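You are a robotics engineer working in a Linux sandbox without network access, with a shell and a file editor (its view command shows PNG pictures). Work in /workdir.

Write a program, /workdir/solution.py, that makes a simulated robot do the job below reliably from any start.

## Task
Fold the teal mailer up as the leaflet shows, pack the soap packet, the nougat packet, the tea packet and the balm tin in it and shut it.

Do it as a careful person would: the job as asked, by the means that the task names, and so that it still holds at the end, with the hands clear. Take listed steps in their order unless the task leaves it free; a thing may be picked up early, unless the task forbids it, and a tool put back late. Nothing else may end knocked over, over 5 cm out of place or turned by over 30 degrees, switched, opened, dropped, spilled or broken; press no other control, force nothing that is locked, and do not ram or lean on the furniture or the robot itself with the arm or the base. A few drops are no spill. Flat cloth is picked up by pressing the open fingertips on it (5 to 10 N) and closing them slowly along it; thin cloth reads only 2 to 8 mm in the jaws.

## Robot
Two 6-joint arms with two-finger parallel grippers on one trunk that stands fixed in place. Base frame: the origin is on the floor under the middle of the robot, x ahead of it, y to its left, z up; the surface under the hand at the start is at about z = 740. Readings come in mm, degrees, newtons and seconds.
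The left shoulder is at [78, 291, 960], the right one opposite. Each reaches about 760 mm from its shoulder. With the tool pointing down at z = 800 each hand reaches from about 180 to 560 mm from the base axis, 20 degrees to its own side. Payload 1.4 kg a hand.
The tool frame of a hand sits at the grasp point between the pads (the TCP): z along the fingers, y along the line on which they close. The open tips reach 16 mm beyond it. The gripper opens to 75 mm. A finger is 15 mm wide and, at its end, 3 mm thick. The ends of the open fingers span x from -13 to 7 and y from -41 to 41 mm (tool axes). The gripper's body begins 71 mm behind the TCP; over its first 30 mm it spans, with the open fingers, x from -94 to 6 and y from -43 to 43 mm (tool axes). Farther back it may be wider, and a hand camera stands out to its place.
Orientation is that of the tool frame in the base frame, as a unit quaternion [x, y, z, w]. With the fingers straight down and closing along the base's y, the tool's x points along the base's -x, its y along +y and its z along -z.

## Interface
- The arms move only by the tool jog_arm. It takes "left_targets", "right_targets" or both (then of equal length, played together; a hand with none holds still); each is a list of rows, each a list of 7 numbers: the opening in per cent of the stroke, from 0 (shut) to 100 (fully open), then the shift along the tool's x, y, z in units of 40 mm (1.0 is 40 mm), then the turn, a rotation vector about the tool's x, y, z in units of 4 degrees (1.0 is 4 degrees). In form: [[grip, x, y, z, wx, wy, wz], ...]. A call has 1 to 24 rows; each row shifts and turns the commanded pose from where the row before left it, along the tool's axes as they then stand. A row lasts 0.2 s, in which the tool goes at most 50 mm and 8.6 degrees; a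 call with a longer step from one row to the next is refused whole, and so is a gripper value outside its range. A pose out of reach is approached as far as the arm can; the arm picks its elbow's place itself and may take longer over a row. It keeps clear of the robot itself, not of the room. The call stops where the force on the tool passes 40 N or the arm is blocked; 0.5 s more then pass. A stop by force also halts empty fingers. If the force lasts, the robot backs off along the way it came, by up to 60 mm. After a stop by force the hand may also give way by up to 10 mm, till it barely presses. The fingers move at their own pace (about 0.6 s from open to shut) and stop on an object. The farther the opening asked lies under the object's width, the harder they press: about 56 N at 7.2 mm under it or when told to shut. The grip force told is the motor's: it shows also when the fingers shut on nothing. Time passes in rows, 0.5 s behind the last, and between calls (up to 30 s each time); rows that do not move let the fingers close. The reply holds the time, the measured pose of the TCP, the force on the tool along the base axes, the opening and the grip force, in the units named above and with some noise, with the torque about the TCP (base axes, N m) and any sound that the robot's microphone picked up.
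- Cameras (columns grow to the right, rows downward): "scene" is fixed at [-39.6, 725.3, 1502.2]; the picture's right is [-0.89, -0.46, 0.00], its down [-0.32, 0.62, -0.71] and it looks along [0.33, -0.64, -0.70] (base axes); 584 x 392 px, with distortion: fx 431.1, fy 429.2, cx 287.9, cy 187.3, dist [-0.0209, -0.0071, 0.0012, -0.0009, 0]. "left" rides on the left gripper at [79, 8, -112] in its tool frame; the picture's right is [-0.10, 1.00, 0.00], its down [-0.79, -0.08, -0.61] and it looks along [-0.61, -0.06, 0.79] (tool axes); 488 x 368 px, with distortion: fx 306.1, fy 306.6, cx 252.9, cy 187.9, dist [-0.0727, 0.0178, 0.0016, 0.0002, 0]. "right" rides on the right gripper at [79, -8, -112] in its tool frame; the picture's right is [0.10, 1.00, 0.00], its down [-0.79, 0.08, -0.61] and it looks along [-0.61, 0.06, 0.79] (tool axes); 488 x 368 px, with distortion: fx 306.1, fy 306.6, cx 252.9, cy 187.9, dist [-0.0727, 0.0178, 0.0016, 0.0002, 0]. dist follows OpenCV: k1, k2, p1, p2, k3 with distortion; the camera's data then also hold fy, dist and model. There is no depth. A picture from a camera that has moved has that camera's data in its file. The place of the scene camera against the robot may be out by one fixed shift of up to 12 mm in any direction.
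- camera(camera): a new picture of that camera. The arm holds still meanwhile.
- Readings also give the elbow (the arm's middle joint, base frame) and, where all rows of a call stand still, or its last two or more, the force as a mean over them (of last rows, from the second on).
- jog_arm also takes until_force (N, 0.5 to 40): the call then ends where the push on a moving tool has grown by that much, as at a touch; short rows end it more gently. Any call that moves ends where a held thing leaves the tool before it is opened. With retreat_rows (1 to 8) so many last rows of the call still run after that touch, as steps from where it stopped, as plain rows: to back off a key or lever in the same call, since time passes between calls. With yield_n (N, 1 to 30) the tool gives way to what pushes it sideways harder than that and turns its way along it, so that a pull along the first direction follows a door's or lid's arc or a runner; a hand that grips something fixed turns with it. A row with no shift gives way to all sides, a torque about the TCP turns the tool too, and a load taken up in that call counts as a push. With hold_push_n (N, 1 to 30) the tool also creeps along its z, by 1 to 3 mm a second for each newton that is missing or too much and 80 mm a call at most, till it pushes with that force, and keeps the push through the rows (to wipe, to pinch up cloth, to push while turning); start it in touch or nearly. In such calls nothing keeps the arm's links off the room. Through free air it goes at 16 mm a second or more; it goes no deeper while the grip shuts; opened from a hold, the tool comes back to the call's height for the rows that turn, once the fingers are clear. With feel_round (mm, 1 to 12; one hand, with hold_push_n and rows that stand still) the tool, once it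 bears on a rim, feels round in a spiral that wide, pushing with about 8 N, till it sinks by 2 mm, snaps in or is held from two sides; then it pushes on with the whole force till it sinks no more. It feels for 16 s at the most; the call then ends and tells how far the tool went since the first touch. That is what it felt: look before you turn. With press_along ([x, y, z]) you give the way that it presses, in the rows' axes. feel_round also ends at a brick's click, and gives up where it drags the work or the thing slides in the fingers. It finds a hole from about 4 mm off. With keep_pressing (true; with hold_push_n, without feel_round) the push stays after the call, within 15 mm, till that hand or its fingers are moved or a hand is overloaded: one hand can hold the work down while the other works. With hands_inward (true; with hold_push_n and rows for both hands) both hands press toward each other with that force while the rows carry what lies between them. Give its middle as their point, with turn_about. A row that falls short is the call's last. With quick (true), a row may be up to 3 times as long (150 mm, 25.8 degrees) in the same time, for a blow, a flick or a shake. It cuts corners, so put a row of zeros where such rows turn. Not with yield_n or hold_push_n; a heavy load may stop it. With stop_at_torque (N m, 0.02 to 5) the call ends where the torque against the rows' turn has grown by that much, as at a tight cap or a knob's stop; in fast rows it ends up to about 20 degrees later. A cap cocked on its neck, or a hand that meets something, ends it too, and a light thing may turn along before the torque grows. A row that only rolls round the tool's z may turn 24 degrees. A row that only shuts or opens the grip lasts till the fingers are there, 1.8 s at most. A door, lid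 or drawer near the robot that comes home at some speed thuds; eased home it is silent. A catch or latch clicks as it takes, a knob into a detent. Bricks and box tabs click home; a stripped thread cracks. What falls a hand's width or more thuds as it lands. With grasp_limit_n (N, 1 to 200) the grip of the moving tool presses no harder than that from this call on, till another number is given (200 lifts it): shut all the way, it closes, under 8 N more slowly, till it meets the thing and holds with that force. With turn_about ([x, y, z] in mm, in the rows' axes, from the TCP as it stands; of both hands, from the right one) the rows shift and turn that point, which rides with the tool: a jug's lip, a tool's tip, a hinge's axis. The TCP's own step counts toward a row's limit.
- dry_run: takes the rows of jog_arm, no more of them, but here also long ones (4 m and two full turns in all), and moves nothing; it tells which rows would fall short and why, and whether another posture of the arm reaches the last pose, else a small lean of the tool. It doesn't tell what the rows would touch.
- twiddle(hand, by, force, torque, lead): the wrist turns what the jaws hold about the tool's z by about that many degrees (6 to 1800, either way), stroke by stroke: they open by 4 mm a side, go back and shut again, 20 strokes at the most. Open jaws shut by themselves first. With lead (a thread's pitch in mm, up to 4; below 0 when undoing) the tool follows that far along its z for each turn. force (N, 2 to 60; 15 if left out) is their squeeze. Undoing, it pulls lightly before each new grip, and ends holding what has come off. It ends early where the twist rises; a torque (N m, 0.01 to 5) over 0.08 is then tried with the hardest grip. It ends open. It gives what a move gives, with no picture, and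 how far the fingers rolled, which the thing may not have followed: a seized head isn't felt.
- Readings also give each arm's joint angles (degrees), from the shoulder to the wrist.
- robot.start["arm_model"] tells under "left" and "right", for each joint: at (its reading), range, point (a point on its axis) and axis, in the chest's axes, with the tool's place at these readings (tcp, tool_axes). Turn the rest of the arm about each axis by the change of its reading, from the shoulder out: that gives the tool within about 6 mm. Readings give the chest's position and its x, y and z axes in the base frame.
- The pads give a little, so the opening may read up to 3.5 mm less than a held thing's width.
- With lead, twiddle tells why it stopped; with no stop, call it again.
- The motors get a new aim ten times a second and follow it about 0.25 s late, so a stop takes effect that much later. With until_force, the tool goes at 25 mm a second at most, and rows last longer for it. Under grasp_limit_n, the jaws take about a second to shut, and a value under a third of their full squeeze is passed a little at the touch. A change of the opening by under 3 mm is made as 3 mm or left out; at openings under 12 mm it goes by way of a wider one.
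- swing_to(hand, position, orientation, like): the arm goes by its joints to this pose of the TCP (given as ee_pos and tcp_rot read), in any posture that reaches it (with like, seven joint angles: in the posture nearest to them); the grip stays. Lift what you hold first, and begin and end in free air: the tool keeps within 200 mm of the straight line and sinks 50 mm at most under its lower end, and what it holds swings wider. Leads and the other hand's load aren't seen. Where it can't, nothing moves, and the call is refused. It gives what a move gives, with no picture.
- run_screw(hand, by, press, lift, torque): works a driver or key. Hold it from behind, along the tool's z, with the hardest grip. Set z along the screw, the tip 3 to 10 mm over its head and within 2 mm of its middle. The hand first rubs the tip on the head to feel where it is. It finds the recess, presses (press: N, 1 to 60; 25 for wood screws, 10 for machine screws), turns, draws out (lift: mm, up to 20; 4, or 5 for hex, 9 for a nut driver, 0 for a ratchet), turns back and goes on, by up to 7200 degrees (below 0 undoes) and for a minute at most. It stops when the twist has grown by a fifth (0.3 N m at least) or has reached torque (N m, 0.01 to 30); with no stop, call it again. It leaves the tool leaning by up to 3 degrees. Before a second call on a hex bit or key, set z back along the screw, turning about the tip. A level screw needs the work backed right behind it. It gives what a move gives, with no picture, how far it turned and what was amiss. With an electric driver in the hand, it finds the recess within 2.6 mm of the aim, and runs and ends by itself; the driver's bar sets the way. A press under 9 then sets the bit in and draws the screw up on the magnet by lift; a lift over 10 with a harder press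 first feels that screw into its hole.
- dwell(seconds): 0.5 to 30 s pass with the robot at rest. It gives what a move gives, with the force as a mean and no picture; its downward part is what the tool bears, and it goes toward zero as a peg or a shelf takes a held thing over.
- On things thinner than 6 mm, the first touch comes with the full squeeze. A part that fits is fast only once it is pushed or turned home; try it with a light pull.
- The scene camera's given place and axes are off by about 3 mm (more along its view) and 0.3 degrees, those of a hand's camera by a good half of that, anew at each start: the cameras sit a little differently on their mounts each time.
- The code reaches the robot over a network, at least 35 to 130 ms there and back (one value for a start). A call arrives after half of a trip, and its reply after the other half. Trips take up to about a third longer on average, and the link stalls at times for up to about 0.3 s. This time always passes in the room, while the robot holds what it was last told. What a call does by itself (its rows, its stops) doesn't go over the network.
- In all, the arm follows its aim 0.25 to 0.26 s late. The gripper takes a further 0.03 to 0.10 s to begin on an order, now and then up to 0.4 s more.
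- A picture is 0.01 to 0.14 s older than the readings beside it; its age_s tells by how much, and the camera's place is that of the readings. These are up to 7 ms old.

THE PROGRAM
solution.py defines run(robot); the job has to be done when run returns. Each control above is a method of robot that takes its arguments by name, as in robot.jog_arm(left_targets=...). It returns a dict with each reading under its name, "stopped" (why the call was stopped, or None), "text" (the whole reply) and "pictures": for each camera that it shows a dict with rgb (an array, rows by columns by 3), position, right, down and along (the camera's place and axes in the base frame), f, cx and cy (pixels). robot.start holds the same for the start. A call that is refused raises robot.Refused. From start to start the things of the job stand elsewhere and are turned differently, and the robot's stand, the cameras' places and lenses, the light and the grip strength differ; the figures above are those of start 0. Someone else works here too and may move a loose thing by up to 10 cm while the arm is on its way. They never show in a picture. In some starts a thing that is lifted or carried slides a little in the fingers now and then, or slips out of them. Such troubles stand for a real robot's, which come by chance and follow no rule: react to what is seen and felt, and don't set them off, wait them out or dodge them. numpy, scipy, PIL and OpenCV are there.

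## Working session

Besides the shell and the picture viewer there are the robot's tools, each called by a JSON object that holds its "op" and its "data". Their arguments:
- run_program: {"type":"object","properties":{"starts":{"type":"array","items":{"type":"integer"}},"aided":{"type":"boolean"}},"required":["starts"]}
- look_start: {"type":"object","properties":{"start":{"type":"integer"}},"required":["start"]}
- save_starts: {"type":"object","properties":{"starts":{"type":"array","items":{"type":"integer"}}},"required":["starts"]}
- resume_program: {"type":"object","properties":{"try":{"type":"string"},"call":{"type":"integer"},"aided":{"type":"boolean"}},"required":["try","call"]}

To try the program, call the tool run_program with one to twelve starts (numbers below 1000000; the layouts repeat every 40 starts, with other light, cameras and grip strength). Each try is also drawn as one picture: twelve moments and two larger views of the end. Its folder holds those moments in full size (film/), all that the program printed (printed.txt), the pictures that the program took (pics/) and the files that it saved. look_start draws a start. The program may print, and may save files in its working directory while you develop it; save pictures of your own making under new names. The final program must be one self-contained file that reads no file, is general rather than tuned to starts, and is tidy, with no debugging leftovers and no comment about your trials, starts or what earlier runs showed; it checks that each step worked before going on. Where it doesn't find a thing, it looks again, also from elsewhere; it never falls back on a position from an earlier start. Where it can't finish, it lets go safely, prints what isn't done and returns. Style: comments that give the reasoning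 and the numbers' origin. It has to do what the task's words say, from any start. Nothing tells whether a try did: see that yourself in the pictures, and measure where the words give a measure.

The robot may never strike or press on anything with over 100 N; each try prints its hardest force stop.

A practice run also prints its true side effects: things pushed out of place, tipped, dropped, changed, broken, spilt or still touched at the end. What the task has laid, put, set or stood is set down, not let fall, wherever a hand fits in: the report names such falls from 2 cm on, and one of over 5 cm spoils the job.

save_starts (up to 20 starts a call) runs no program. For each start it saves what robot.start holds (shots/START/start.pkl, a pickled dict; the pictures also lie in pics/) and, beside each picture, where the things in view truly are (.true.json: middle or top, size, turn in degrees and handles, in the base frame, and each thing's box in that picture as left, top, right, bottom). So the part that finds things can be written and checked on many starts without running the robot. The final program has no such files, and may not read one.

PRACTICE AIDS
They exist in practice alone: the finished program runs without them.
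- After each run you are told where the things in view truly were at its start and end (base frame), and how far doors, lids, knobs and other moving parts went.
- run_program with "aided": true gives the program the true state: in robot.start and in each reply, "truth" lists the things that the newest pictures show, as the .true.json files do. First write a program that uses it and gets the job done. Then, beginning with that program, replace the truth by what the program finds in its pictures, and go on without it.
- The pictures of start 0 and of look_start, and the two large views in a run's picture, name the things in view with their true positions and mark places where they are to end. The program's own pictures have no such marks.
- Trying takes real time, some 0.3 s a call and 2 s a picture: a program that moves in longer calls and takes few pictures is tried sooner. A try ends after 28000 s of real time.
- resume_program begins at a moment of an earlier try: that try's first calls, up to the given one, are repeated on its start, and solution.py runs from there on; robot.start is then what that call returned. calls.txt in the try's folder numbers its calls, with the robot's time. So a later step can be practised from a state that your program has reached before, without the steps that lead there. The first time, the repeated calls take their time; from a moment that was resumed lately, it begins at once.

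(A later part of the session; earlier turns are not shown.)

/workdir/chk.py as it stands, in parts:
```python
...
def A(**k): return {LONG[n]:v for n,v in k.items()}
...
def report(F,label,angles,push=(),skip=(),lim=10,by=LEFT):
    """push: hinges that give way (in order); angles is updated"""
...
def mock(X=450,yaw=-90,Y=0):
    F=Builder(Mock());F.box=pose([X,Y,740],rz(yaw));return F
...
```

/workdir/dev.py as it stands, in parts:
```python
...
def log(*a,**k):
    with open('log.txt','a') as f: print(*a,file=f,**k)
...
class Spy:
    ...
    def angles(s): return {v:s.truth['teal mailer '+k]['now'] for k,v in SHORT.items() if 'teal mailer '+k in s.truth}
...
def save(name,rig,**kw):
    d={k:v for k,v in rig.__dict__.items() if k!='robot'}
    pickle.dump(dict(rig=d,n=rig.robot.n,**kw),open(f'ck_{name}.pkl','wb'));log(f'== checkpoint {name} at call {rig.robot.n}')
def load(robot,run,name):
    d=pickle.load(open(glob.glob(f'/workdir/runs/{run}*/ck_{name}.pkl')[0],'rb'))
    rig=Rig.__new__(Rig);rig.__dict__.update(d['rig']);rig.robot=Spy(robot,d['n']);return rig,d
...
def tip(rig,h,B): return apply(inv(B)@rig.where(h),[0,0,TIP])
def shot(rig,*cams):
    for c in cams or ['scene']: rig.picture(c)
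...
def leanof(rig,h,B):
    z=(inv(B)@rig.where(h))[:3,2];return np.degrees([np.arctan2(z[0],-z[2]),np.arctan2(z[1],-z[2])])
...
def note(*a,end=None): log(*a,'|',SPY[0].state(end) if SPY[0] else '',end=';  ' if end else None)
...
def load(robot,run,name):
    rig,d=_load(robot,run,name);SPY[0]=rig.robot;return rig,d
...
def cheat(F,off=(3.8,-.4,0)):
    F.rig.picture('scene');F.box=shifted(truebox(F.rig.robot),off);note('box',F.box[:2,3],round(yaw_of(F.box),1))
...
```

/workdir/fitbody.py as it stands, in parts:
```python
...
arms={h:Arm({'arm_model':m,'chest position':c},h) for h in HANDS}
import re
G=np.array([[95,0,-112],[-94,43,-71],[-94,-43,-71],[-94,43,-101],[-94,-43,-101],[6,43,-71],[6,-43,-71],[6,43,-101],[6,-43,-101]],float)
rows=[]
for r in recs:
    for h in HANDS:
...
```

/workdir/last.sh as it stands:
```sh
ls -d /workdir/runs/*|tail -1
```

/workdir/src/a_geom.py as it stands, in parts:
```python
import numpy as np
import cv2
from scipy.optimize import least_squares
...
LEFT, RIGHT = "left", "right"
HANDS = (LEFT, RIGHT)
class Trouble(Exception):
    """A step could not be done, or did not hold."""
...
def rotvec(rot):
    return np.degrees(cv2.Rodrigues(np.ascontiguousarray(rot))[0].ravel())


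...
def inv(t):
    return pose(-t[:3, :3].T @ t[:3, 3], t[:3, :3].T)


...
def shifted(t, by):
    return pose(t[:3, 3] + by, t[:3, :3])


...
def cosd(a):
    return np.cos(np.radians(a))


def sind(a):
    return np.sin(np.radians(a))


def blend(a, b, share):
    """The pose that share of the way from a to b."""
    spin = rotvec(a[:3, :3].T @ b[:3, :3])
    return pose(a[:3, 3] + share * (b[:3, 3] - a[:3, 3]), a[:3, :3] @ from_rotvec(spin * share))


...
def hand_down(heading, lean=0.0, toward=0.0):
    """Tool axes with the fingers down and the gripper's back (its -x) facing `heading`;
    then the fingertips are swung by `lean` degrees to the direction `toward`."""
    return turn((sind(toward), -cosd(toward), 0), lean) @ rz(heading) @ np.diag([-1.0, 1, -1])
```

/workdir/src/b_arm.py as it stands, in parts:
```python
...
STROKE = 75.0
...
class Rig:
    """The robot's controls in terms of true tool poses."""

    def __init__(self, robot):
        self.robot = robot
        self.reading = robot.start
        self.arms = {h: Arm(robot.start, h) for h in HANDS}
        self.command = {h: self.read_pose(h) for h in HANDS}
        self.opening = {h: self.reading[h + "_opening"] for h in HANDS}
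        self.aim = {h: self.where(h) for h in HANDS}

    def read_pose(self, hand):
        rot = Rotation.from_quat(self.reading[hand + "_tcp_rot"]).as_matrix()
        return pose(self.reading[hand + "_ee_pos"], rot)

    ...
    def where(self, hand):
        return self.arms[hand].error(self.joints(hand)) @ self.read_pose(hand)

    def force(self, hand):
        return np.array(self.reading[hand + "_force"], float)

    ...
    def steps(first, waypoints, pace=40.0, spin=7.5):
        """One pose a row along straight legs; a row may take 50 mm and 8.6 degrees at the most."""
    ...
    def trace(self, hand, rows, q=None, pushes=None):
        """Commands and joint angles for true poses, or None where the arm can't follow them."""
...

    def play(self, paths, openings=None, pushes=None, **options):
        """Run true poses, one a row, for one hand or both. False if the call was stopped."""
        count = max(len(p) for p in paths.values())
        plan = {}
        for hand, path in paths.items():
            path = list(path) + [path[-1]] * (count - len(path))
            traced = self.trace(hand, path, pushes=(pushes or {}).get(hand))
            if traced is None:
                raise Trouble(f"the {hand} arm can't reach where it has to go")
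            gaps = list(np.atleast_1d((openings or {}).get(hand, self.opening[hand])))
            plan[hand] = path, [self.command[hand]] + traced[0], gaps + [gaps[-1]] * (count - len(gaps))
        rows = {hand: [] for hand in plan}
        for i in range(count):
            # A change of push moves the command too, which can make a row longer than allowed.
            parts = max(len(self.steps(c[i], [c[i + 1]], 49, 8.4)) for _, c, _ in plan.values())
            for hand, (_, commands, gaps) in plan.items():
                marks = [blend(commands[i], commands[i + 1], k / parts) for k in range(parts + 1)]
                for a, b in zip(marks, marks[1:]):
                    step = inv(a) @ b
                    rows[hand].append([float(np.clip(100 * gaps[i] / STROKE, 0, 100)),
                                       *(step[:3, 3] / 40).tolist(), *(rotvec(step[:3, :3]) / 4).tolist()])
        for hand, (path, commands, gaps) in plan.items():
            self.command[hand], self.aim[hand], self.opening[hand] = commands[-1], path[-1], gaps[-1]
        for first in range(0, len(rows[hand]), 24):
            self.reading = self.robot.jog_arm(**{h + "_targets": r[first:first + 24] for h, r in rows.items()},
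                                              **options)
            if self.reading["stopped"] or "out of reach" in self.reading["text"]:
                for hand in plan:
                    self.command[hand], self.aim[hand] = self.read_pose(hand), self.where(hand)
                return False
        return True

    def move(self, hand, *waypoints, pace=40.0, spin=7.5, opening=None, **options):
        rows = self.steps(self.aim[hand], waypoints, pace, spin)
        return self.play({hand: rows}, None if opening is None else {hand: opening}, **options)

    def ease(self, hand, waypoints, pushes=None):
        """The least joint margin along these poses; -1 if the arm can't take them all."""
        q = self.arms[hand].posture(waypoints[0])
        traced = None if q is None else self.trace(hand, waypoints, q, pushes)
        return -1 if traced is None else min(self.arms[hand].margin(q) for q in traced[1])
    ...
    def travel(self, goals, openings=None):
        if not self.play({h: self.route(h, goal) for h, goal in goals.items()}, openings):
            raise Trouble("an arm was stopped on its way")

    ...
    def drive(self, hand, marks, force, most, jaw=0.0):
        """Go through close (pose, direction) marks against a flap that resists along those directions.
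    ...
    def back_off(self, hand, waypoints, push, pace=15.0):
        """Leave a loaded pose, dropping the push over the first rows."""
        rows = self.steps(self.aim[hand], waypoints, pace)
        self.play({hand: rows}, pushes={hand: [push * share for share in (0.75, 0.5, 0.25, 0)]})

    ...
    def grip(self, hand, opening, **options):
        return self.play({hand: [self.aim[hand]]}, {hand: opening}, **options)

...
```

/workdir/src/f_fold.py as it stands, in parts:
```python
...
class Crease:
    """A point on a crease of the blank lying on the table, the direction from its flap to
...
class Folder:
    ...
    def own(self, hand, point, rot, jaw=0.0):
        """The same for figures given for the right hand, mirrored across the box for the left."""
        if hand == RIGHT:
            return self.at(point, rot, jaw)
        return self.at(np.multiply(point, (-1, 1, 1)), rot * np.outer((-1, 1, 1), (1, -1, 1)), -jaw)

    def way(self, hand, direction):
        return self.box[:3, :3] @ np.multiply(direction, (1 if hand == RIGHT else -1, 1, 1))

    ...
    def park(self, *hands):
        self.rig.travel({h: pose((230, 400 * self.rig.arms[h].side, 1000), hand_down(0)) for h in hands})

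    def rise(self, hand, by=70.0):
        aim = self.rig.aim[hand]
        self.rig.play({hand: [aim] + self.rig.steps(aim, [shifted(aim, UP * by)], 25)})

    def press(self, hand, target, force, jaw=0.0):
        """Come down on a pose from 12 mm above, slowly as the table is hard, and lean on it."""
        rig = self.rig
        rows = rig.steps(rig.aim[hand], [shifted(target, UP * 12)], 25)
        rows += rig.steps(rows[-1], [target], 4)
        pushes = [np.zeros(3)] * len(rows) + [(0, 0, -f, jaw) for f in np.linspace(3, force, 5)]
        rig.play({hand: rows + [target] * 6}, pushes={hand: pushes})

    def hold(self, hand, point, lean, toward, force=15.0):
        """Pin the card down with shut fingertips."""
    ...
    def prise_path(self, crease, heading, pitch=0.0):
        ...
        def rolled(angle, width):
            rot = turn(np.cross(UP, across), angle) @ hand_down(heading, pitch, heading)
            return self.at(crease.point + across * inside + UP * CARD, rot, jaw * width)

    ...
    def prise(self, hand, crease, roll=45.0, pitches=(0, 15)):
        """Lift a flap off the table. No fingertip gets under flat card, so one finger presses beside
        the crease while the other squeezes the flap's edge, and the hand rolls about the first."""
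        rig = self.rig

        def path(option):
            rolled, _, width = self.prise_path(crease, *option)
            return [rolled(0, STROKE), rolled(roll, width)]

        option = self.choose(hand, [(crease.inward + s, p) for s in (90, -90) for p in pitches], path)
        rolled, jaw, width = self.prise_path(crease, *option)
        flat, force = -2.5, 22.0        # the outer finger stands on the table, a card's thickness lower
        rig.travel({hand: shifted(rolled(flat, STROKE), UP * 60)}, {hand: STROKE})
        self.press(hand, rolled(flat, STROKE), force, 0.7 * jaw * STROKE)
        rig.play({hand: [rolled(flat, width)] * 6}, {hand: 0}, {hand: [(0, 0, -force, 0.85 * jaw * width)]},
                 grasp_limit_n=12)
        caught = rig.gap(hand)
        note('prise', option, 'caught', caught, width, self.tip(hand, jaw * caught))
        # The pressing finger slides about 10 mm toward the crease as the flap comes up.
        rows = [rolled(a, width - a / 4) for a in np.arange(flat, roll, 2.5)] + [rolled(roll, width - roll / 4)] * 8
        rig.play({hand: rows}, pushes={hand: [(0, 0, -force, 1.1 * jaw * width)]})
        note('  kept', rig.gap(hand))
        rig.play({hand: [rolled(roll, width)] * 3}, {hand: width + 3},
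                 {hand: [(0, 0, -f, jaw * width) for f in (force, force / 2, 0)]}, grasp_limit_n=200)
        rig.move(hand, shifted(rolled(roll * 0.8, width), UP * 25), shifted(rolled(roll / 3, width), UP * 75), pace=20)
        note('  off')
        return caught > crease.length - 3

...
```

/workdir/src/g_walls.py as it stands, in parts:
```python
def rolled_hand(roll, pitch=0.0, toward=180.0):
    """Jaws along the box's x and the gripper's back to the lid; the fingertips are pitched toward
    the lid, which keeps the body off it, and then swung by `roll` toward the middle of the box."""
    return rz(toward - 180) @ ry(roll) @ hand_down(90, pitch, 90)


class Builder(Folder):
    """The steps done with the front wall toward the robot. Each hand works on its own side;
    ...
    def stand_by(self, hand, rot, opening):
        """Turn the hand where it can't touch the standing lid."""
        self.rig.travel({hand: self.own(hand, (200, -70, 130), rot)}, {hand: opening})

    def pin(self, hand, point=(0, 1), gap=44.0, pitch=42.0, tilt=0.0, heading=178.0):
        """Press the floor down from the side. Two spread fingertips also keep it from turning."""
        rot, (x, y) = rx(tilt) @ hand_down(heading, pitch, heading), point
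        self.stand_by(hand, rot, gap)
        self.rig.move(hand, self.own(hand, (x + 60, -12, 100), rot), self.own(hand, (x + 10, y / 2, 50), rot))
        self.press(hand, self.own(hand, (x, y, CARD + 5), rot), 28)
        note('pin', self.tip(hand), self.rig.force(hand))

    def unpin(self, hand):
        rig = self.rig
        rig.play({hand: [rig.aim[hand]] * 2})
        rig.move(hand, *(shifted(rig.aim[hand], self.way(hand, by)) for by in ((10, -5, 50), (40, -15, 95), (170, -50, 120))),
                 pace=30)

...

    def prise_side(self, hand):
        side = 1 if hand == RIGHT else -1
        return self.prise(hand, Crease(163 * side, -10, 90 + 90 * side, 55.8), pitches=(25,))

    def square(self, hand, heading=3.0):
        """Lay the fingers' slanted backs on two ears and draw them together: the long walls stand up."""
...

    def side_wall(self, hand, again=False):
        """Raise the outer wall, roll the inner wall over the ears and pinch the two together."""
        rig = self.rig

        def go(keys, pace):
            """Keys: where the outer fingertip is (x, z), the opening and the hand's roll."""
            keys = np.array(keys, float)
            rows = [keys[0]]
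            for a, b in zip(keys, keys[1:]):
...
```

```bash
cd /workdir; cat $(sh last.sh)/log.txt
```

```text
    [100.  43.  46.  25.] [105. -11.  40.] 45.2 [-1.8 -2.2  0.1] | #250 lfe=76 rfe=89 lbe=70 rbe=88 ro=81 rt=28 ri=85 x=438 y=5 yaw=-91
    [100.  38.  42.   0.] [103.  -8.  41.] 42.1 [-1.8 -1.1  1.6] | #251 F=88 ro=84 rt=32 ri=101
    [101.  18.  36.   0.] [99. -5. 25.] 34.7 [-0.1  0.1  1.2] | #252 ro=89 rt=37 ri=111
   #253 stopped: stopped in row 9 (right hand): the held thing left the tool; the commanded pose is now the measured one
    [101.  14.  14.   0.] [98. -4. 20.] 13.7 [ 0.3 -0.1 -0.8] | #253 rfe=90 rbe=90 rt=47 ri=125
pinch 10.1 | #254 rt=54 ri=123 y=7
down 10 [92. -6. 16.] 9.4 [1.4 1.2 8.3] | #255 rt=58 ri=121
down 20 [94. -9. 14.] 8.6 [ 0.1  0.1 20.1] | #256 
down 28 [ 96. -13.   8.] 8.6 [-0.2  1.  25. ] | #257 
   #258 stopped: stopped in row 2 (right hand): the force on the tool passed its limit at 80 N (the readings are from after the stop); the commanded pose is now the measured one
off | #259 lbe=60 lo=11 lt=2 rt=44 ri=114 x=431 y=-17 tilt=14
over [69.3 -7.3 73.5] | #261 lfe=78 rfe=82 rbe=81 lo=1 ro=54 rt=32 ri=77 x=435 y=-4 tilt=0
iron [63.3 -6.  56.8] [ 0.1  6.1 19.8] | #262 F=82 rfe=84 rbe=99 ro=63 rt=24 ri=92
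off | #265 rfe=82 lbe=56 ro=35 rt=29 ri=71 y=-12
== checkpoint ironed at call 265
    [100.  43.  46.  25.] [ 94. -16.  43.] 45.2 [ 0.2 -1.1  2.1] | #267 rfe=85 lbe=61 rbe=105 ro=69 rt=31 ri=82 x=442 y=25 yaw=-94
    [100.  38.  42.   0.] [83. -4. 53.] 42.9 [-4.6 -1.1  7.5] | #268 rfe=89 rbe=148 ro=86 rt=24 ri=87 x=450 yaw=-90
    [101.  18.  36.   0.] [78.  4. 52.] 38.6 [-6.1  0.  17.6] | #269 lfe=81 ro=89 rt=2 ri=108 rw=-4 x=454 y=28 yaw=-88
    [101.  14.  14.   0.] [73. 13. 53.] 28.1 [-3.8 -1.6 13. ] | #270 lfe=85 rfe=98 ro=91 rt=-15 ri=123 x=460 y=33 yaw=-86
pinch 28.9 | #271 rfe=95 rbe=144 rt=-10 ri=118
down 10 [61. 10. 50.] 28.9 [-6.5 -2.2 23.1] | #272 
down 20 [63.  7. 45.] 28.9 [-6.8 -1.8 32.7] | #273 rfe=97
off | #275 lfe=81 rfe=82 rbe=87 ro=58 rt=10 ri=89 x=448 y=27 yaw=-91
wall 107
```

```bash
cd /workdir; python - <<'E'
p='src/b_arm.py';s=open(p).read()
a=s.index('    def play(');b=s.index('    def move(')
s=s[:a]+'''    def play(self, paths, openings=None, pushes=None, **options):
        """Run true poses, one a row, for one hand or both. False if the call was stopped."""
        count = max(len(p) for p in paths.values())
        plan = {}
        for hand, path in paths.items():
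            path = list(path) + [path[-1]] * (count - len(path))
            traced = self.trace(hand, path, pushes=(pushes or {}).get(hand))
            if traced is None:
                raise Trouble(f"the {hand} arm can't reach where it has to go")
            gaps = list(np.atleast_1d((openings or {}).get(hand, self.opening[hand])))
            plan[hand] = list(zip(path, traced[0], gaps + [gaps[-1]] * (count - len(gaps))))
        done = 0
        while done < count:
            rows, ends, command = {hand: [] for hand in plan}, [], dict(self.command)
            for i in range(done, count):
                # A change of push moves the command too, which can make a row longer than allowed.
                parts = max(len(self.steps(command[h], [plan[h][i][1]], 49, 8.4)) for h in plan)
                if len(ends) + parts > 24:
                    break
                ends += [i] * parts
                for hand in plan:
                    marks = [blend(command[hand], plan[hand][i][1], k / parts) for k in range(parts + 1)]
                    for a, b in zip(marks, marks[1:]):
                        step = inv(a) @ b
                        rows[hand].append([float(np.clip(100 * plan[hand][i][2] / STROKE, 0, 100)),
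                                           *(step[:3, 3] / 40).tolist(), *(rotvec(step[:3, :3]) / 4).tolist()])
                    command[hand] = marks[-1]
            self.reading = self.robot.jog_arm(**{h + "_targets": r for h, r in rows.items()}, **options)
            done = ends[-1] + 1
            for hand in plan:
                self.aim[hand], self.command[hand], self.opening[hand] = plan[hand][done - 1]
            why = self.reading["stopped"] or ""
            if why or "out of reach" in self.reading["text"]:
                for hand in plan:
                    self.command[hand], self.aim[hand] = self.read_pose(hand), self.where(hand)
                # A springy flap that touches both fingers and gives way counts as a lost hold.
                row = re.search(r"row (\\d+)", why)
                if self.carrying or "left the tool" not in why or not row:
                    return False
                done = max(ends[min(int(row[1]), len(ends)) - 1], ends[0] + (ends[0] < count - 1))
        return True

'''+s[b:]
s=s.replace('''        self.aim = {h: self.where(h) for h in HANDS}
''','''        self.aim = {h: self.where(h) for h in HANDS}
''').replace('''    """The robot's controls in terms of true tool poses."""
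''','''    """The robot's controls in terms of true tool poses."""

    carrying = False
''')
open(p,'w').write(s)
p='src/a_geom.py';s=open(p).read().replace("import numpy as np\n","import re\n\nimport numpy as np\n",1);open(p,'w').write(s)
p='src/g_walls.py';s=open(p).read()
a=s.index('    def side_wall(')
s=s[:a]+'''    def side_pose(self, hand, x, z, gap, roll):
        """The hand astride a side wall, with its outer fingertip at x, z."""
        return self.own(hand, (x, -10, z), rolled_hand(roll, 32), -gap / 2)

    def side_path(self, hand, keys, pace, push=(0, 0, 0)):
        keys = np.array(keys, float)
        rows = [keys[0]]
        for a, b in zip(keys, keys[1:]):
            count = int(np.ceil(np.abs(b - a).max() / pace))
            rows += [a + (b - a) * (i + 1) / count for i in range(count)]
        self.rig.play({hand: [self.side_pose(hand, *row) for row in rows]}, {hand: [row[2] for row in rows]},
                      {hand: [self.way(hand, push)]})
        note('   ', keys[-1], self.tip(hand, self.rig.arms[hand].side * self.rig.gap(hand) / 2).round(), self.rig.gap(hand))

    def outer_wall(self, hand):
        """Get under the prised inner wall and on to the outer wall, and stand that up."""
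        self.rig.travel({hand: self.side_pose(hand, 236, 50, 0, 54)}, {hand: 0})
        self.side_path(hand, [(236, 50, 0, 54), (234, 14, 0, 54)], 15)
        self.side_path(hand, [(234, 14, 0, 54), (230, 5, 0, 54), (206, 5, 0, 54)], 5)
        self.side_path(hand, [(x, z, 0, 54) for x, z in ((206, 5), (186, 16), (166, 28), (144, 44), (122, 56), (98, 60))], 6)
        self.side_path(hand, [(x, z, 0, 54) for x, z in ((98, 60), (130, 52), (175, 55))], 12)

    def inner_wall(self, hand):
        """Roll the inner wall over the ears and pinch it against the outer wall."""
        rig, gap, jaw = self.rig, 27, -self.rig.arms[hand].side * 27 / 2

        def mark(angle):
            roll = np.interp(angle, (115, 150, 190), (54, 40, 15))
            x, z = 98.3 + 20 * cosd(angle) + 1.5 * sind(angle), 59.5 + 20 * sind(angle) - 1.5 * cosd(angle)
            return (self.own(hand, (x, -10, z), rolled_hand(roll, 32), gap / 2),
                    self.way(hand, (-sind(angle), 0, cosd(angle))))

        rig.travel({hand: self.side_pose(hand, 175, 55, gap, 54)}, {hand: gap})
        self.side_path(hand, [(175, 55, gap, 54), (150, 42, gap, 54), (130, 50, gap, 54), (112, 55, gap, 54)], 6)
        push = rig.drive(hand, [mark(a) for a in np.arange(110, 195, 12)], 2, 9, jaw)
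        note('top')
        rig.back_off(hand, [mark(180)[0], mark(165)[0]], push, 2)
        self.side_path(hand, [(102, 50, gap, 30), (101, 46, 44, 28), (101, 38, 42, 0)], 4)
        self.side_path(hand, [(101, 38, 42, 0), (101, 20, 36, 0)], 4)
        self.side_path(hand, [(101, 20, 36, 0), (101, 16, 14, 0)], 3)
        rig.grip(hand, 0, grasp_limit_n=12)
        note('pinched', rig.gap(hand))
        rig.grip(hand, 0, grasp_limit_n=200)
        note('pinched', rig.gap(hand))
        rig.play({hand: [rig.aim[hand]] * 3}, {hand: 30})
        self.rise(hand, 60)
        note('off')
'''
open(p,'w').write(s)
E
cat > solution.py <<'E'
import sys; sys.path.insert(0,'/workdir')
import dev; dev.DEBUG=True
from dev import *
@guarded
def run(robot):
    rig,d=load(robot,'042','ears');spy=rig.robot;F=Builder(rig);F.box=d['B']
    F.outer_wall(RIGHT);F.unpin(LEFT);F.square(LEFT);cheat(F);save('square',rig,B=F.box)
    F.inner_wall(RIGHT)
    F.stand_by(RIGHT,hand_down(178,42,178),44);cheat(F);shot(rig,RIGHT);save('side1',rig,B=F.box)
E
cat > t2.py <<'E'
from chk import *
F=mock(440);a=A(B=78,F=78,T=10,lbe=75,lfe=82,rbe=75,rfe=82,li=22,ri=22)
F.stand_by(RIGHT,rolled_hand(52,0,160),0);F.pin(LEFT);F.rig.rec=[];F.outer_wall(RIGHT);F.unpin(LEFT);F.square(LEFT);s=report(F,'sq',a,skip=['ro','rt','ri'])
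a.update(A(B=89,F=89));F.inner_wall(RIGHT);s=report(F,'side',a,skip=['ro','rt','ri','rfe','rbe'])
E
python t2.py
```

```text
sq: n=110 m=19 arm=(137, 'wrist', 'f+', 39) R.rfe:tip=1@38 R.rfe:fin=5@39 L.lfe:tip=0@95 L.lfe:fin=0@108 L.lbe:tip=3@95 L.lbe:fin=0@95
side: n=65 m=36 arm=(91, 'cam', 'rail', 40) R.F:fin=8@55
```

{"op": "resume_program", "data": {"try": "042_start8", "call": 210, "aided": true}}

```text
start 8: the program ran to its end; ended at 456 s after 35 calls; force stops 0; side effects: welcome mailer left front ear is still touched; welcome mailer left back ear is still touched; picture: runs/046_start8/film.png
truly, at the start (base frame, mm): teal mailer middle [376.0, -87.0, 741.0], turned -10.0 degrees; soap packet middle [225.0, 265.0, 751.0], turned -72.0 degrees; teal mailer inside top [376.0, -83.0, 743.0], turned -10.0 degrees; nougat packet middle [215.0, 170.0, 750.0], turned 69.0 degrees; tea packet middle [242.0, -246.0, 751.0], turned 179.0 degrees; balm tin middle [375.0, -298.0, 751.0], turned 119.0 degrees; teal mailer left lid wing middle [299.0, 100.0, 741.0], turned to 0.0 degrees (shut 90.0, open 0.0); teal mailer lid middle [405.0, 80.0, 741.0], turned to -0.0 degrees (shut 90.0, open 0.0); teal mailer left back ear middle [273.0, 17.0, 741.0], turned to 0.0 degrees (shut 90.0, open 0.0); teal mailer tuck flap middle [419.0, 159.0, 741.0], turned to -0.0 degrees (shut 90.0, open 0.0); teal mailer back wall middle [391.0, -2.0, 741.0], turned to -0.0 degrees (shut 90.0, open 0.0); teal mailer left outer wall middle [250.0, -64.0, 741.0], turned to -0.0 degrees (shut 90.0, open 0.0); teal mailer left front ear middle [243.0, -148.0, 741.0], turned to -0.0 degrees (shut 90.0, open 0.0); teal mailer left wall top middle [218.0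, -59.0, 741.0], turned to 0.0 degrees (shut 90.0, open 0.0); teal mailer front wall middle [361.0, -171.0, 741.0], turned to 0.0 degrees (shut 90.0, open 0.0); teal mailer left inner wall middle [187.0, -53.0, 741.0], turned to 0.0 degrees (shut 90.0, open 0.0)
truly, at the end (base frame, mm): teal mailer middle [439.0, 6.0, 742.0], turned -90.0 degrees; soap packet middle [225.0, 265.0, 751.0], turned -72.0 degrees; teal mailer inside top [443.0, 6.0, 743.0], turned -90.0 degrees; nougat packet middle [215.0, 170.0, 750.0], turned 69.0 degrees; tea packet middle [242.0, -246.0, 751.0], turned 179.0 degrees; teal mailer left back ear middle [474.0, 109.0, 770.0], turned to 70.8 degrees (shut 90.0, open 0.0); teal mailer left front ear middle [407.0, 107.0, 770.0], turned to 77.2 degrees (shut 90.0, open 0.0); teal mailer left outer wall middle [440.0, 134.0, 742.0], turned to 0.1 degrees (shut 90.0, open 0.0); teal mailer left lid wing middle [504.0, 114.0, 855.0], turned to 0.1 degrees (shut 90.0, open 0.0); teal mailer left wall top middle [440.0, 166.0, 742.0], turned to 0.7 degrees (shut 90.0, open 0.0); teal mailer left inner wall middle [441.0, 198.0, 742.0], turned to -0.4 degrees (shut 90.0, open 0.0); teal mailer back wall middle [497.0, 6.0, 771.0], turned to 86.8 degrees (shut 90.0, open 0.0); teal mailer front wall middle [382.0, 7.0, 770.0], turned to 88.2 degrees (shut 90.0, open 0.0); teal mailer lid middle [503.0, 6.0, 854.0], turned to -0.9 degrees (shut 90.0, open 0.0); teal mailer right wall top middle [438.0, -89.0, 800.0], turned to 76.8 degrees (shut 90.0, open 0.0); teal mailer right front ear middle [406.0, -89.0, 770.0], turned to 89.5 degrees (shut 90.0, open 0.0)
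truly, parts that move: teal mailer left lid wing turns from 90 (shut) to 0 (open) degrees: 0 at the start, 0 to 0.1 on the way, 0.1 at the end; teal mailer lid turns from 90 (shut) to 0 (open) degrees: -0 at the start, -0.9 to -0 on the way, -0.9 at the end; teal mailer left back ear turns from 90 (shut) to 0 (open) degrees: 0 at the start, 0 to 75.6 on the way, 70.8 at the end; teal mailer tuck flap turns from 90 (shut) to 0 (open) degrees: -0 at the start, -0 to -0 on the way, -0 at the end; teal mailer back wall turns from 90 (shut) to 0 (open) degrees: -0 at the start, -0 to 86.8 on the way, 86.8 at the end; teal mailer left outer wall turns from 90 (shut) to 0 (open) degrees: -0 at the start, -0 to 0.1 on the way, 0.1 at the end; teal mailer left front ear turns from 90 (shut) to 0 (open) degrees: -0 at the start, -0 to 81.1 on the way, 77.2 at the end; teal mailer left wall top turns from 90 (shut) to 0 (open) degrees: 0 at the start, 0 to 0.8 on the way, 0.7 at the end
```

```bash
cd /workdir; cat $(sh last.sh)/log.txt
```

```text
    [234.  14.   0.  54.] [235. -11.  15.] 0.0 | #212 F=74 B=76 lfe=81 rfe=82 lbe=76 rbe=74 ri=20 x=439 y=6 yaw=-91
    [206.   5.   0.  54.] [213.  -2.  11.] 0.0 | #213 ri=22
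    [98. 60.  0. 54.] [101.  -5.  64.] 0.0 | #214 B=74 rfe=89 rbe=89 ro=89 rt=2 ri=24
    [175.  55.   0.  54.] [175. -12.  53.] 0.0 | #215 rfe=82 rbe=74 ro=42
rails [-85.5  -0.2  55.4] | #221 
square [-88.7   0.2  48. ] [ 0.7  0.3 13.9] | #222 lfe=78 lbe=72 rbe=80 ro=35
box [442.8   5.6] -90.6 | #223 
== checkpoint square at call 223
    [112.  55.  27.  54.] [117. -10.  51.] 26.9 | #225 rfe=89 rbe=89 ro=87
d2.0 1 3 3 | ro=90 rt=4 ri=26;  d2.2 1 4 3 | rt=8 ri=32;  d2.3 2 4 2 | rt=14 ri=40;  d2.2 2 5 1 | rt=24 ri=43;  d1.9 0 2 -1 | rt=37;  d2.0 0 1 -2 | rt=48;  d2.1 0 0 -4 | rt=57;  d2.5 -1 -1 -5 | ro=89 rt=64;  d3.0 -1 0 -3 | rt=72;  top | #234 
    [101.  38.  42.   0.] [99. -3. 45.] 44.1 | #236 F=88 ro=90 rt=76
    [101.  20.  36.   0.] [99. -1. 29.] 35.9 | #237 rt=96 ri=45
    [101.  16.  14.   0.] [97. -1. 26.] 18.3 | #238 rt=86 ri=78
pinched 18.7 | #239 
pinched 8.6 | #240 rt=74 ri=106
off | #242 rt=76 ri=103
box [442.6   6. ] -90.5 | #244 B=87
== checkpoint side1 at call 245
wall 72
```

```bash
cd /workdir; cat > two.py <<'E'
import cv2,glob,sys,numpy as np
r=sorted(glob.glob('runs/*'))[-1] if len(sys.argv)<2 else glob.glob(f'runs/{sys.argv[1]}*')[0]
k=lambda p:int(p.split('/')[-1].split('_')[0])
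f=sorted(glob.glob(r+'/pics/*right.png')+glob.glob(r+'/pics/*left.png'),key=k)[-1]
g=sorted(glob.glob(r+'/pics/*scene.png'),key=k)[-1]
a=cv2.resize(cv2.imread(f),None,fx=1.25,fy=1.25,interpolation=cv2.INTER_CUBIC);b=cv2.imread(g)[40:270,90:360];b=cv2.resize(b,(540,460),interpolation=cv2.INTER_CUBIC)
cv2.imwrite('v/a.png',np.hstack([a,b]))
E
python two.py
```

```text
(no output)
```

View /workdir/v/a.png

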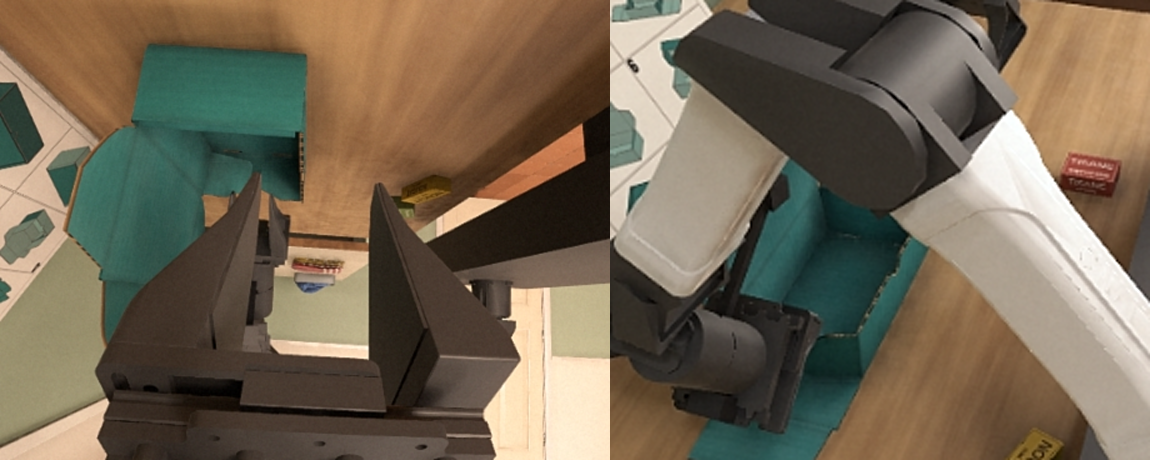

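```bash
cd /workdir; cat > solution.py <<'E'
import sys; sys.path.insert(0,'/workdir')
from dev import *
@guarded
def run(robot):
    rig,d=load(robot,'046','side1');spy=rig.robot;F=Builder(rig);F.box=d['B'];h=RIGHT
    rot=hand_down(3,41,183);F.stand_by(h,rot,45)
    rig.move(h,F.own(h,(130,0,90),rot),F.own(h,(75,0,85),rot),pace=20)
    F.press(h,F.own(h,(75,0,66),rot),12);note('seat',F.tip(h),rig.force(h),rig.reading['text'][-200:])
    rig.play({h:[rig.aim[h]]*5},pushes={h:[(0,0,-28)]});note('seat',F.tip(h),rig.force(h))
    rig.play({h:[rig.aim[h]]*5},pushes={h:[(0,0,-15)]})
    F.rise(LEFT,30);rig.move(LEFT,shifted(rig.aim[LEFT],F.way(LEFT,(110,-40,30))));F.stand_by(LEFT,rolled_hand(0,25),75);cheat(F);save('seat',rig,B=F.box)
    F.prise(LEFT,Crease(-163,0,0,54.5),roll=40,pitches=(25,));cheat(F);save('lprise',rig,B=F.box)
    F.outer_wall(LEFT);F.inner_wall(LEFT);F.stand_by(LEFT,hand_down(3,41,183),45);cheat(F);shot(rig,LEFT);save('side2',rig,B=F.box)
E
sed -i 's/        rig.grip(hand, 0, grasp_limit_n=12)\n        note(.pinched., rig.gap(hand))//' src/g_walls.py; python - <<'E'
p='/workdir/src/g_walls.py';s=open(p).read()
s=s.replace('''        self.side_path(hand, [(101, 20, 36, 0), (101, 16, 14, 0)], 3)
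        rig.grip(hand, 0, grasp_limit_n=12)
        note('pinched', rig.gap(hand))
        rig.grip(hand, 0, grasp_limit_n=200)
''','''        self.side_path(hand, [(101, 20, 36, 0), (101, 16, 17, 0)], 3)
        rig.play({hand: [self.side_pose(hand, 100, 16, 10, 0)] * 5}, {hand: 7})
''')
open(p,'w').write(s)
E
```

```text
(no output)
```

{"op": "resume_program", "data": {"try": "046_start8", "call": 245, "aided": true}}

```text
start 8: the program ran to its end; ended at 537 s after 44 calls; force stops 0; side effects: welcome mailer right roll is still touched; picture: runs/047_start8/film.png
truly, at the start (base frame, mm): teal mailer middle [376.0, -87.0, 741.0], turned -10.0 degrees; soap packet middle [225.0, 265.0, 751.0], turned -72.0 degrees; teal mailer inside top [376.0, -83.0, 743.0], turned -10.0 degrees; nougat packet middle [215.0, 170.0, 750.0], turned 69.0 degrees; tea packet middle [242.0, -246.0, 751.0], turned 179.0 degrees; balm tin middle [375.0, -298.0, 751.0], turned 119.0 degrees; teal mailer left lid wing middle [299.0, 100.0, 741.0], turned to 0.0 degrees (shut 90.0, open 0.0); teal mailer lid middle [405.0, 80.0, 741.0], turned to -0.0 degrees (shut 90.0, open 0.0); teal mailer left back ear middle [273.0, 17.0, 741.0], turned to 0.0 degrees (shut 90.0, open 0.0); teal mailer tuck flap middle [419.0, 159.0, 741.0], turned to -0.0 degrees (shut 90.0, open 0.0); teal mailer back wall middle [391.0, -2.0, 741.0], turned to -0.0 degrees (shut 90.0, open 0.0); teal mailer left outer wall middle [250.0, -64.0, 741.0], turned to -0.0 degrees (shut 90.0, open 0.0); teal mailer left front ear middle [243.0, -148.0, 741.0], turned to -0.0 degrees (shut 90.0, open 0.0); teal mailer left wall top middle [218.0, -59.0, 741.0], turned to 0.0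 degrees (shut 90.0, open 0.0); teal mailer front wall middle [361.0, -171.0, 741.0], turned to 0.0 degrees (shut 90.0, open 0.0); teal mailer left inner wall middle [187.0, -53.0, 741.0], turned to 0.0 degrees (shut 90.0, open 0.0)
truly, at the end (base frame, mm): teal mailer middle [440.0, 6.0, 741.0], turned -91.0 degrees; soap packet middle [225.0, 265.0, 751.0], turned -72.0 degrees; teal mailer inside top [444.0, 6.0, 743.0], turned -91.0 degrees; nougat packet middle [215.0, 170.0, 750.0], turned 69.0 degrees; teal mailer right wall top middle [438.0, -90.0, 799.0], turned to 94.9 degrees (shut 90.0, open 0.0); teal mailer right inner wall middle [438.0, -86.0, 770.0], turned to 85.2 degrees (shut 90.0, open 0.0); teal mailer right outer wall middle [438.0, -93.0, 771.0], turned to 89.6 degrees (shut 90.0, open 0.0); teal mailer right front ear middle [406.0, -89.0, 770.0], turned to 89.5 degrees (shut 90.0, open 0.0); teal mailer right lid wing middle [496.0, -104.0, 855.0], turned to 0.0 degrees (shut 90.0, open 0.0); teal mailer front wall middle [383.0, 7.0, 770.0], turned to 88.7 degrees (shut 90.0, open 0.0); teal mailer lid middle [498.0, 5.0, 854.0], turned to -1.3 degrees (shut 90.0, open 0.0); teal mailer back wall middle [496.0, 5.0, 771.0], turned to 89.7 degrees (shut 90.0, open 0.0); teal mailer left inner wall middle [443.0, 197.0, 745.0], turned to 7.5 degrees (shut 90.0, open 0.0); teal mailer left front ear middle [409.0, 105.0, 770.0], turned to 81.9 degrees (shut 90.0, open 0.0); teal mailer left lid wing middle [500.0, 113.0, 855.0], turned to 0.1 degrees (shut 90.0, open 0.0); teal mailer left wall top middle [442.0, 165.0, 742.0], turned to -1.6 degrees (shut 90.0, open 0.0)
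truly, parts that move: teal mailer left lid wing turns from 90 (shut) to 0 (open) degrees: 0 at the start, 0 to 0.1 on the way, 0.1 at the end; teal mailer lid turns from 90 (shut) to 0 (open) degrees: -0 at the start, -1.3 to -0 on the way, -1.3 at the end; teal mailer left back ear turns from 90 (shut) to 0 (open) degrees: 0 at the start, 0 to 75.8 on the way, 75.6 at the end; teal mailer tuck flap turns from 90 (shut) to 0 (open) degrees: -0 at the start, -0 to 11.1 on the way, 11 at the end; teal mailer back wall turns from 90 (shut) to 0 (open) degrees: -0 at the start, -0 to 89.7 on the way, 89.7 at the end; teal mailer left outer wall turns from 90 (shut) to 0 (open) degrees: -0 at the start, -0 to 0.3 on the way, 0.2 at the end; teal mailer left front ear turns from 90 (shut) to 0 (open) degrees: -0 at the start, -0 to 87 on the way, 81.9 at the end; teal mailer left wall top turns from 90 (shut) to 0 (open) degrees: 0 at the start, -3.8 to 0.8 on the way, -1.6 at the end
```

```bash
cd /workdir; cat $(sh last.sh)/log.txt
```

```text
   #249 heard: click, click
seat [79.6  0.1 58.4] [ 1.1  0.7 11.1] , 1153.8]
right joints allow a turn about the tool's z of: [10.0, -230.0]
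chest position: [-0.3, -0.2, 959.8]
chest axes: [[1.0, 0.0, 0.0003], [0.0, 1.0, 0.0], [-0.0003, 0.0, 1.0]]
heard: click, click | #249 lfe=77 rfe=90 lbe=70 rbe=90 ro=90 rt=80 ri=99 x=439 y=6 yaw=-90
seat [82.9 -3.  52.5] [ 2.2  2.  25.3] | #250 rt=95 ri=85
box [442.5   5.9] -90.6 | #255 F=88 B=88
== checkpoint seat at call 255
prise (90, 25) caught 61.6 65.775 [-159.5   -5.     0.1] | #258 
  kept 0.0 | #260 li=6
  off | #262 lfe=82
box [442.8   5.6] -90.6 | #263 
== checkpoint lprise at call 263
    [234.  14.   0.  54.] [-233.  -10.   15.] 0.0 | #265 B=90
    [206.   5.   0.  54.] [-219.   -3.    4.] 0.0 | #266 lt=-4 li=3
    [98. 60.  0. 54.] [-99. -10.  57.] 0.0 | #267 lbe=76 lt=-2
    [175.  55.   0.  54.] [-175.  -11.   52.] 0.0 | #268 li=7
    [112.  55.  27.  54.] [-113.  -11.   53.] 26.9 | #270 
top | #279 
    [101.  38.  42.   0.] [-101.   -8.   38.] 41.3 | #281 
    [101.  20.  36.   0.] [-99.  -7.  23.] 35.5 | #282 lfe=86
    [101.  16.  17.   0.] [-100.  -10.   16.] 16.4 | #283 
pinched 7.0 | #284 
off | #286 lfe=82
box [443.5   5.4] -91.0 | #288 T=11
== checkpoint side2 at call 289
wall 112
```

```bash
cd /workdir; cat > solution.py <<'E'
import sys; sys.path.insert(0,'/workdir')
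from dev import *
@guarded
def run(robot):
    rig,d=load(robot,'047','seat');spy=rig.robot;F=Builder(rig);F.box=d['B'];h=LEFT
    cr=Crease(-163,0,0,53.8);rolled,jaw,width=F.prise_path(cr,90,25);flat=-2.5
    rig.travel({h:shifted(rolled(flat,75),UP*40)},{h:75})
    for sq,force,top in((12,22,12),(8,22,12),(5,22,12),(8,30,12),(6,26,40)):
        F.press(h,rolled(flat,75),force,.7*jaw*75)
        rig.play({h:[rolled(flat,width)]*8},{h:0},{h:[(0,0,-force,.85*jaw*width)]},grasp_limit_n=sq)
        log(f'sq {sq} f {force} caught',rig.gap(h),rig.reading['left_grasp_force'],F.tip(h,jaw*rig.gap(h)),F.tip(h,-jaw*rig.gap(h)),rig.force(h))
        for a in range(0,top+1,4):
            rig.play({h:[rolled(a,width)]*2},pushes={h:[(0,0,-force,1.1*jaw*width)]})
            log(f'  {a}:{leanof(rig,h,F.box)[0]:.0f} g{rig.gap(h):.1f} li{spy.angles()["li"]:.0f} lt{spy.angles()["lt"]:.0f} x{F.tip(h,jaw*rig.gap(h))[0]:.0f} f{rig.force(h)[2]:.0f}',end=';')
        rig.play({h:[rolled(top,width)]*3},{h:75},{h:[(0,0,-f,jaw*width) for f in(force,force/2,0)]},grasp_limit_n=200)
        rig.move(h,shifted(rolled(top/2,75),UP*25),pace=20);note('off')
E
```

```text
(no output)
```

{"op": "resume_program", "data": {"try": "047_start8", "call": 255, "aided": true}}

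```text
start 8: the program ran to its end; ended at 547 s after 48 calls; force stops 0; side effects: welcome mailer right roll is still touched; picture: runs/048_start8/film.png
truly, at the start (base frame, mm): teal mailer middle [376.0, -87.0, 741.0], turned -10.0 degrees; soap packet middle [225.0, 265.0, 751.0], turned -72.0 degrees; teal mailer inside top [376.0, -83.0, 743.0], turned -10.0 degrees; nougat packet middle [215.0, 170.0, 750.0], turned 69.0 degrees; tea packet middle [242.0, -246.0, 751.0], turned 179.0 degrees; balm tin middle [375.0, -298.0, 751.0], turned 119.0 degrees; teal mailer left lid wing middle [299.0, 100.0, 741.0], turned to 0.0 degrees (shut 90.0, open 0.0); teal mailer lid middle [405.0, 80.0, 741.0], turned to -0.0 degrees (shut 90.0, open 0.0); teal mailer left back ear middle [273.0, 17.0, 741.0], turned to 0.0 degrees (shut 90.0, open 0.0); teal mailer tuck flap middle [419.0, 159.0, 741.0], turned to -0.0 degrees (shut 90.0, open 0.0); teal mailer back wall middle [391.0, -2.0, 741.0], turned to -0.0 degrees (shut 90.0, open 0.0); teal mailer left outer wall middle [250.0, -64.0, 741.0], turned to -0.0 degrees (shut 90.0, open 0.0); teal mailer left front ear middle [243.0, -148.0, 741.0], turned to -0.0 degrees (shut 90.0, open 0.0); teal mailer left wall top middle [218.0, -59.0, 741.0], turned to 0.0 degrees (shut 90.0, open 0.0); teal mailer front wall middle [361.0, -171.0, 741.0], turned to 0.0 degrees (shut 90.0, open 0.0); teal mailer left inner wall middle [187.0, -53.0, 741.0], turned to 0.0 degrees (shut 90.0, open 0.0)
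truly, at the end (base frame, mm): teal mailer middle [439.0, 6.0, 741.0], turned -91.0 degrees; soap packet middle [225.0, 265.0, 751.0], turned -72.0 degrees; teal mailer inside top [443.0, 6.0, 743.0], turned -91.0 degrees; nougat packet middle [215.0, 170.0, 750.0], turned 69.0 degrees; balm tin middle [383.0, -281.0, 751.0], turned 118.0 degrees; teal mailer right wall top middle [438.0, -89.0, 799.0], turned to 94.9 degrees (shut 90.0, open 0.0); teal mailer right inner wall middle [438.0, -86.0, 770.0], turned to 85.3 degrees (shut 90.0, open 0.0); teal mailer right outer wall middle [438.0, -93.0, 771.0], turned to 89.7 degrees (shut 90.0, open 0.0); teal mailer left inner wall middle [443.0, 196.0, 750.0], turned to 17.2 degrees (shut 90.0, open 0.0); teal mailer right front ear middle [405.0, -89.0, 770.0], turned to 89.5 degrees (shut 90.0, open 0.0); teal mailer left wall top middle [442.0, 166.0, 742.0], turned to 0.1 degrees (shut 90.0, open 0.0); teal mailer right lid wing middle [496.0, -103.0, 855.0], turned to 0.0 degrees (shut 90.0, open 0.0); teal mailer left outer wall middle [441.0, 133.0, 742.0], turned to 0.0 degrees (shut 90.0, open 0.0); teal mailer left front ear middle [408.0, 105.0, 770.0], turned to 81.2 degrees (shut 90.0, open 0.0); teal mailer left back ear middle [473.0, 106.0, 769.0], turned to 75.6 degrees (shut 90.0, open 0.0); teal mailer front wall middle [382.0, 7.0, 770.0], turned to 88.5 degrees (shut 90.0, open 0.0)
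truly, parts that move: teal mailer left lid wing turns from 90 (shut) to 0 (open) degrees: 0 at the start, 0 to 0.1 on the way, 0.1 at the end; teal mailer lid turns from 90 (shut) to 0 (open) degrees: -0 at the start, -1.5 to -0 on the way, -1.5 at the end; teal mailer left back ear turns from 90 (shut) to 0 (open) degrees: 0 at the start, 0 to 78.8 on the way, 75.6 at the end; teal mailer tuck flap turns from 90 (shut) to 0 (open) degrees: -0 at the start, -0 to 11.1 on the way, 11.1 at the end; teal mailer back wall turns from 90 (shut) to 0 (open) degrees: -0 at the start, -0 to 87.6 on the way, 87.6 at the end; teal mailer left outer wall turns from 90 (shut) to 0 (open) degrees: -0 at the start, -0.1 to 0.1 on the way, 0 at the end; teal mailer left front ear turns from 90 (shut) to 0 (open) degrees: -0 at the start, -0 to 102.3 on the way, 81.2 at the end; teal mailer left wall top turns from 90 (shut) to 0 (open) degrees: 0 at the start, -0.1 to 7.8 on the way, 0.1 at the end
```

```bash
cd /workdir; cat $(sh last.sh)/log.txt
```

```text
sq 12 f 22 caught 62.4 9.2 [-159.1   -6.9   -1.1] [-221.5   -7.1   -2.6] [ 0.3  0.1 21. ]
  0:0 g62.0 li0 lt1 x-157 f24;  4:-4 g62.0 li3 lt3 x-157 f21;  8:-7 g62.0 li5 lt5 x-156 f23;  12:-12 g60.8 li8 lt7 x-156 f21;off | #264 F=88 lfe=76 lbe=70 ro=90 rt=95 ri=85 x=439 y=6 yaw=-91
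sq 8 f 22 caught 67.9 4.8 [-153.7   -6.1   -0.3] [-221.6   -6.2   -1.8] [-1.5 -0.5 21.2]
  0:-0 g64.7 li1 lt2 x-154 f22;  4:-4 g64.4 li3 lt3 x-154 f22;  8:-8 g64.4 li6 lt6 x-154 f24;  12:-12 g64.0 li8 lt8 x-153 f23;off | #272 
sq 5 f 22 caught 67.1 6.2 [-154.2   -6.8   -0.8] [-221.3   -6.6   -2.4] [-0.7 -0.6 20.2]
  0:-1 g62.0 li1 lt2 x-157 f22;  4:-5 g58.5 li6 lt1 x-160 f22;  8:-9 g54.2 li12 lt0 x-163 f20;  12:-13 g54.2 li16 lt0 x-162 f21;off | #280 
sq 8 f 30 caught 69.8 5.5 [-155.1  -11.2   -5.7] [-224.9  -11.1   -6.7] [ 0.1 -1.4 28.1]
  0:0 g67.1 li1 lt1 x-154 f27;  4:-3 g67.1 li3 lt2 x-153 f29;  8:-7 g67.1 li6 lt5 x-153 f30;  12:-12 g64.7 li9 lt7 x-154 f27;off | #288 
sq 6 f 26 caught 70.2 5.1 [-153.4  -10.2   -4. ] [-223.6  -10.3   -5.2] [-1.3 -0.6 25.1]
  0:-0 g67.1 li1 lt1 x-153 f24;  4:-5 g63.6 li5 lt3 x-156 f25;  8:-9 g60.1 li8 lt4 x-158 f24;  12:-13 g57.7 li13 lt3 x-160 f26;  16:-17 g57.7 li16 lt5 x-159 f26;  20:-20 g57.3 li19 lt6 x-157 f26;  24:-24 g57.3 li23 lt6 x-157 f24;  28:-27 g56.9 li28 lt6 x-156 f25;  32:-31 g56.9 li32 lt6 x-155 f25;  36:-36 g51.1 li40 lt-0 x-160 f24;  40:-39 g48.4 li42 lt1 x-161 f24;off | #303 lfe=81 lbe=76 li=17
wall 100
```

```bash
cd /workdir; python - <<'E'
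p='src/f_fold.py';s=open(p).read()
a=s.index("        # The pressing finger slides about 10 mm");b=s.index("        rig.play({hand: [rolled(roll, width)] * 3}")
s=s[:a]+'''        # A steady squeeze would slide the pressing finger over the crease before the flap is steep
        # enough to stop it, so the jaws close by their least step, 3 mm, only as the roll goes on.
        angles = np.r_[np.arange(flat, roll, 2.5), [roll] * 5]
        gaps = caught - 3 * np.searchsorted((-5, 17, 29, 39), angles)
        rig.play({hand: [rolled(a, g + 2) for a, g in zip(angles, gaps)]}, {hand: gaps},
                 {hand: [(0, 0, -force, 1.1 * jaw * width)]})
        note('  kept', rig.gap(hand), gaps[-1], rig.reading[hand + '_grasp_force'])
'''+s[b:]
s=s.replace("flat, force = -2.5, 22.0 ","flat, force = -2.5, 25.0 ")
open(p,'w').write(s)
p='src/g_walls.py';s=open(p).read()
s=s.replace("Crease(163 * side, -10, 90 + 90 * side, 55.8), pitches=(25,))","Crease(163 * side, 3, 90 + 90 * side, 54), roll, pitches=(25,))").replace("def prise_side(self, hand):","def prise_side(self, hand, roll=45):")
s+='''
    def seat(self, hand):
        """Press a side wall's top with the fingers' backs: its tabs click home, and the box is held."""
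        rig, rot = self.rig, hand_down(3, 41, 183)
        self.stand_by(hand, rot, 45)
        rig.move(hand, self.own(hand, (130, 0, 90), rot), self.own(hand, (75, 0, 85), rot), pace=20)
        self.press(hand, self.own(hand, (75, 0, 66), rot), 16)
        note('seat', self.tip(hand))

    def lift_off(self, hand):
        self.rise(hand, 30)
        self.rig.move(hand, shifted(self.rig.aim[hand], self.way(hand, (110, -40, 30))))
'''
open(p,'w').write(s)
E
cat > solution.py <<'E'
import sys; sys.path.insert(0,'/workdir')
from dev import *
@guarded
def run(robot):
    rig,d=load(robot,'047','seat');spy=rig.robot;F=Builder(rig);F.box=d['B']
    F.prise_side(LEFT,42);cheat(F);save('lprise',rig,B=F.box)
    F.outer_wall(LEFT);F.inner_wall(LEFT);F.seat(LEFT);F.lift_off(LEFT);F.lift_off(RIGHT);F.park(*HANDS);cheat(F);save('side2',rig,B=F.box)
E
```

```text
(no output)
```

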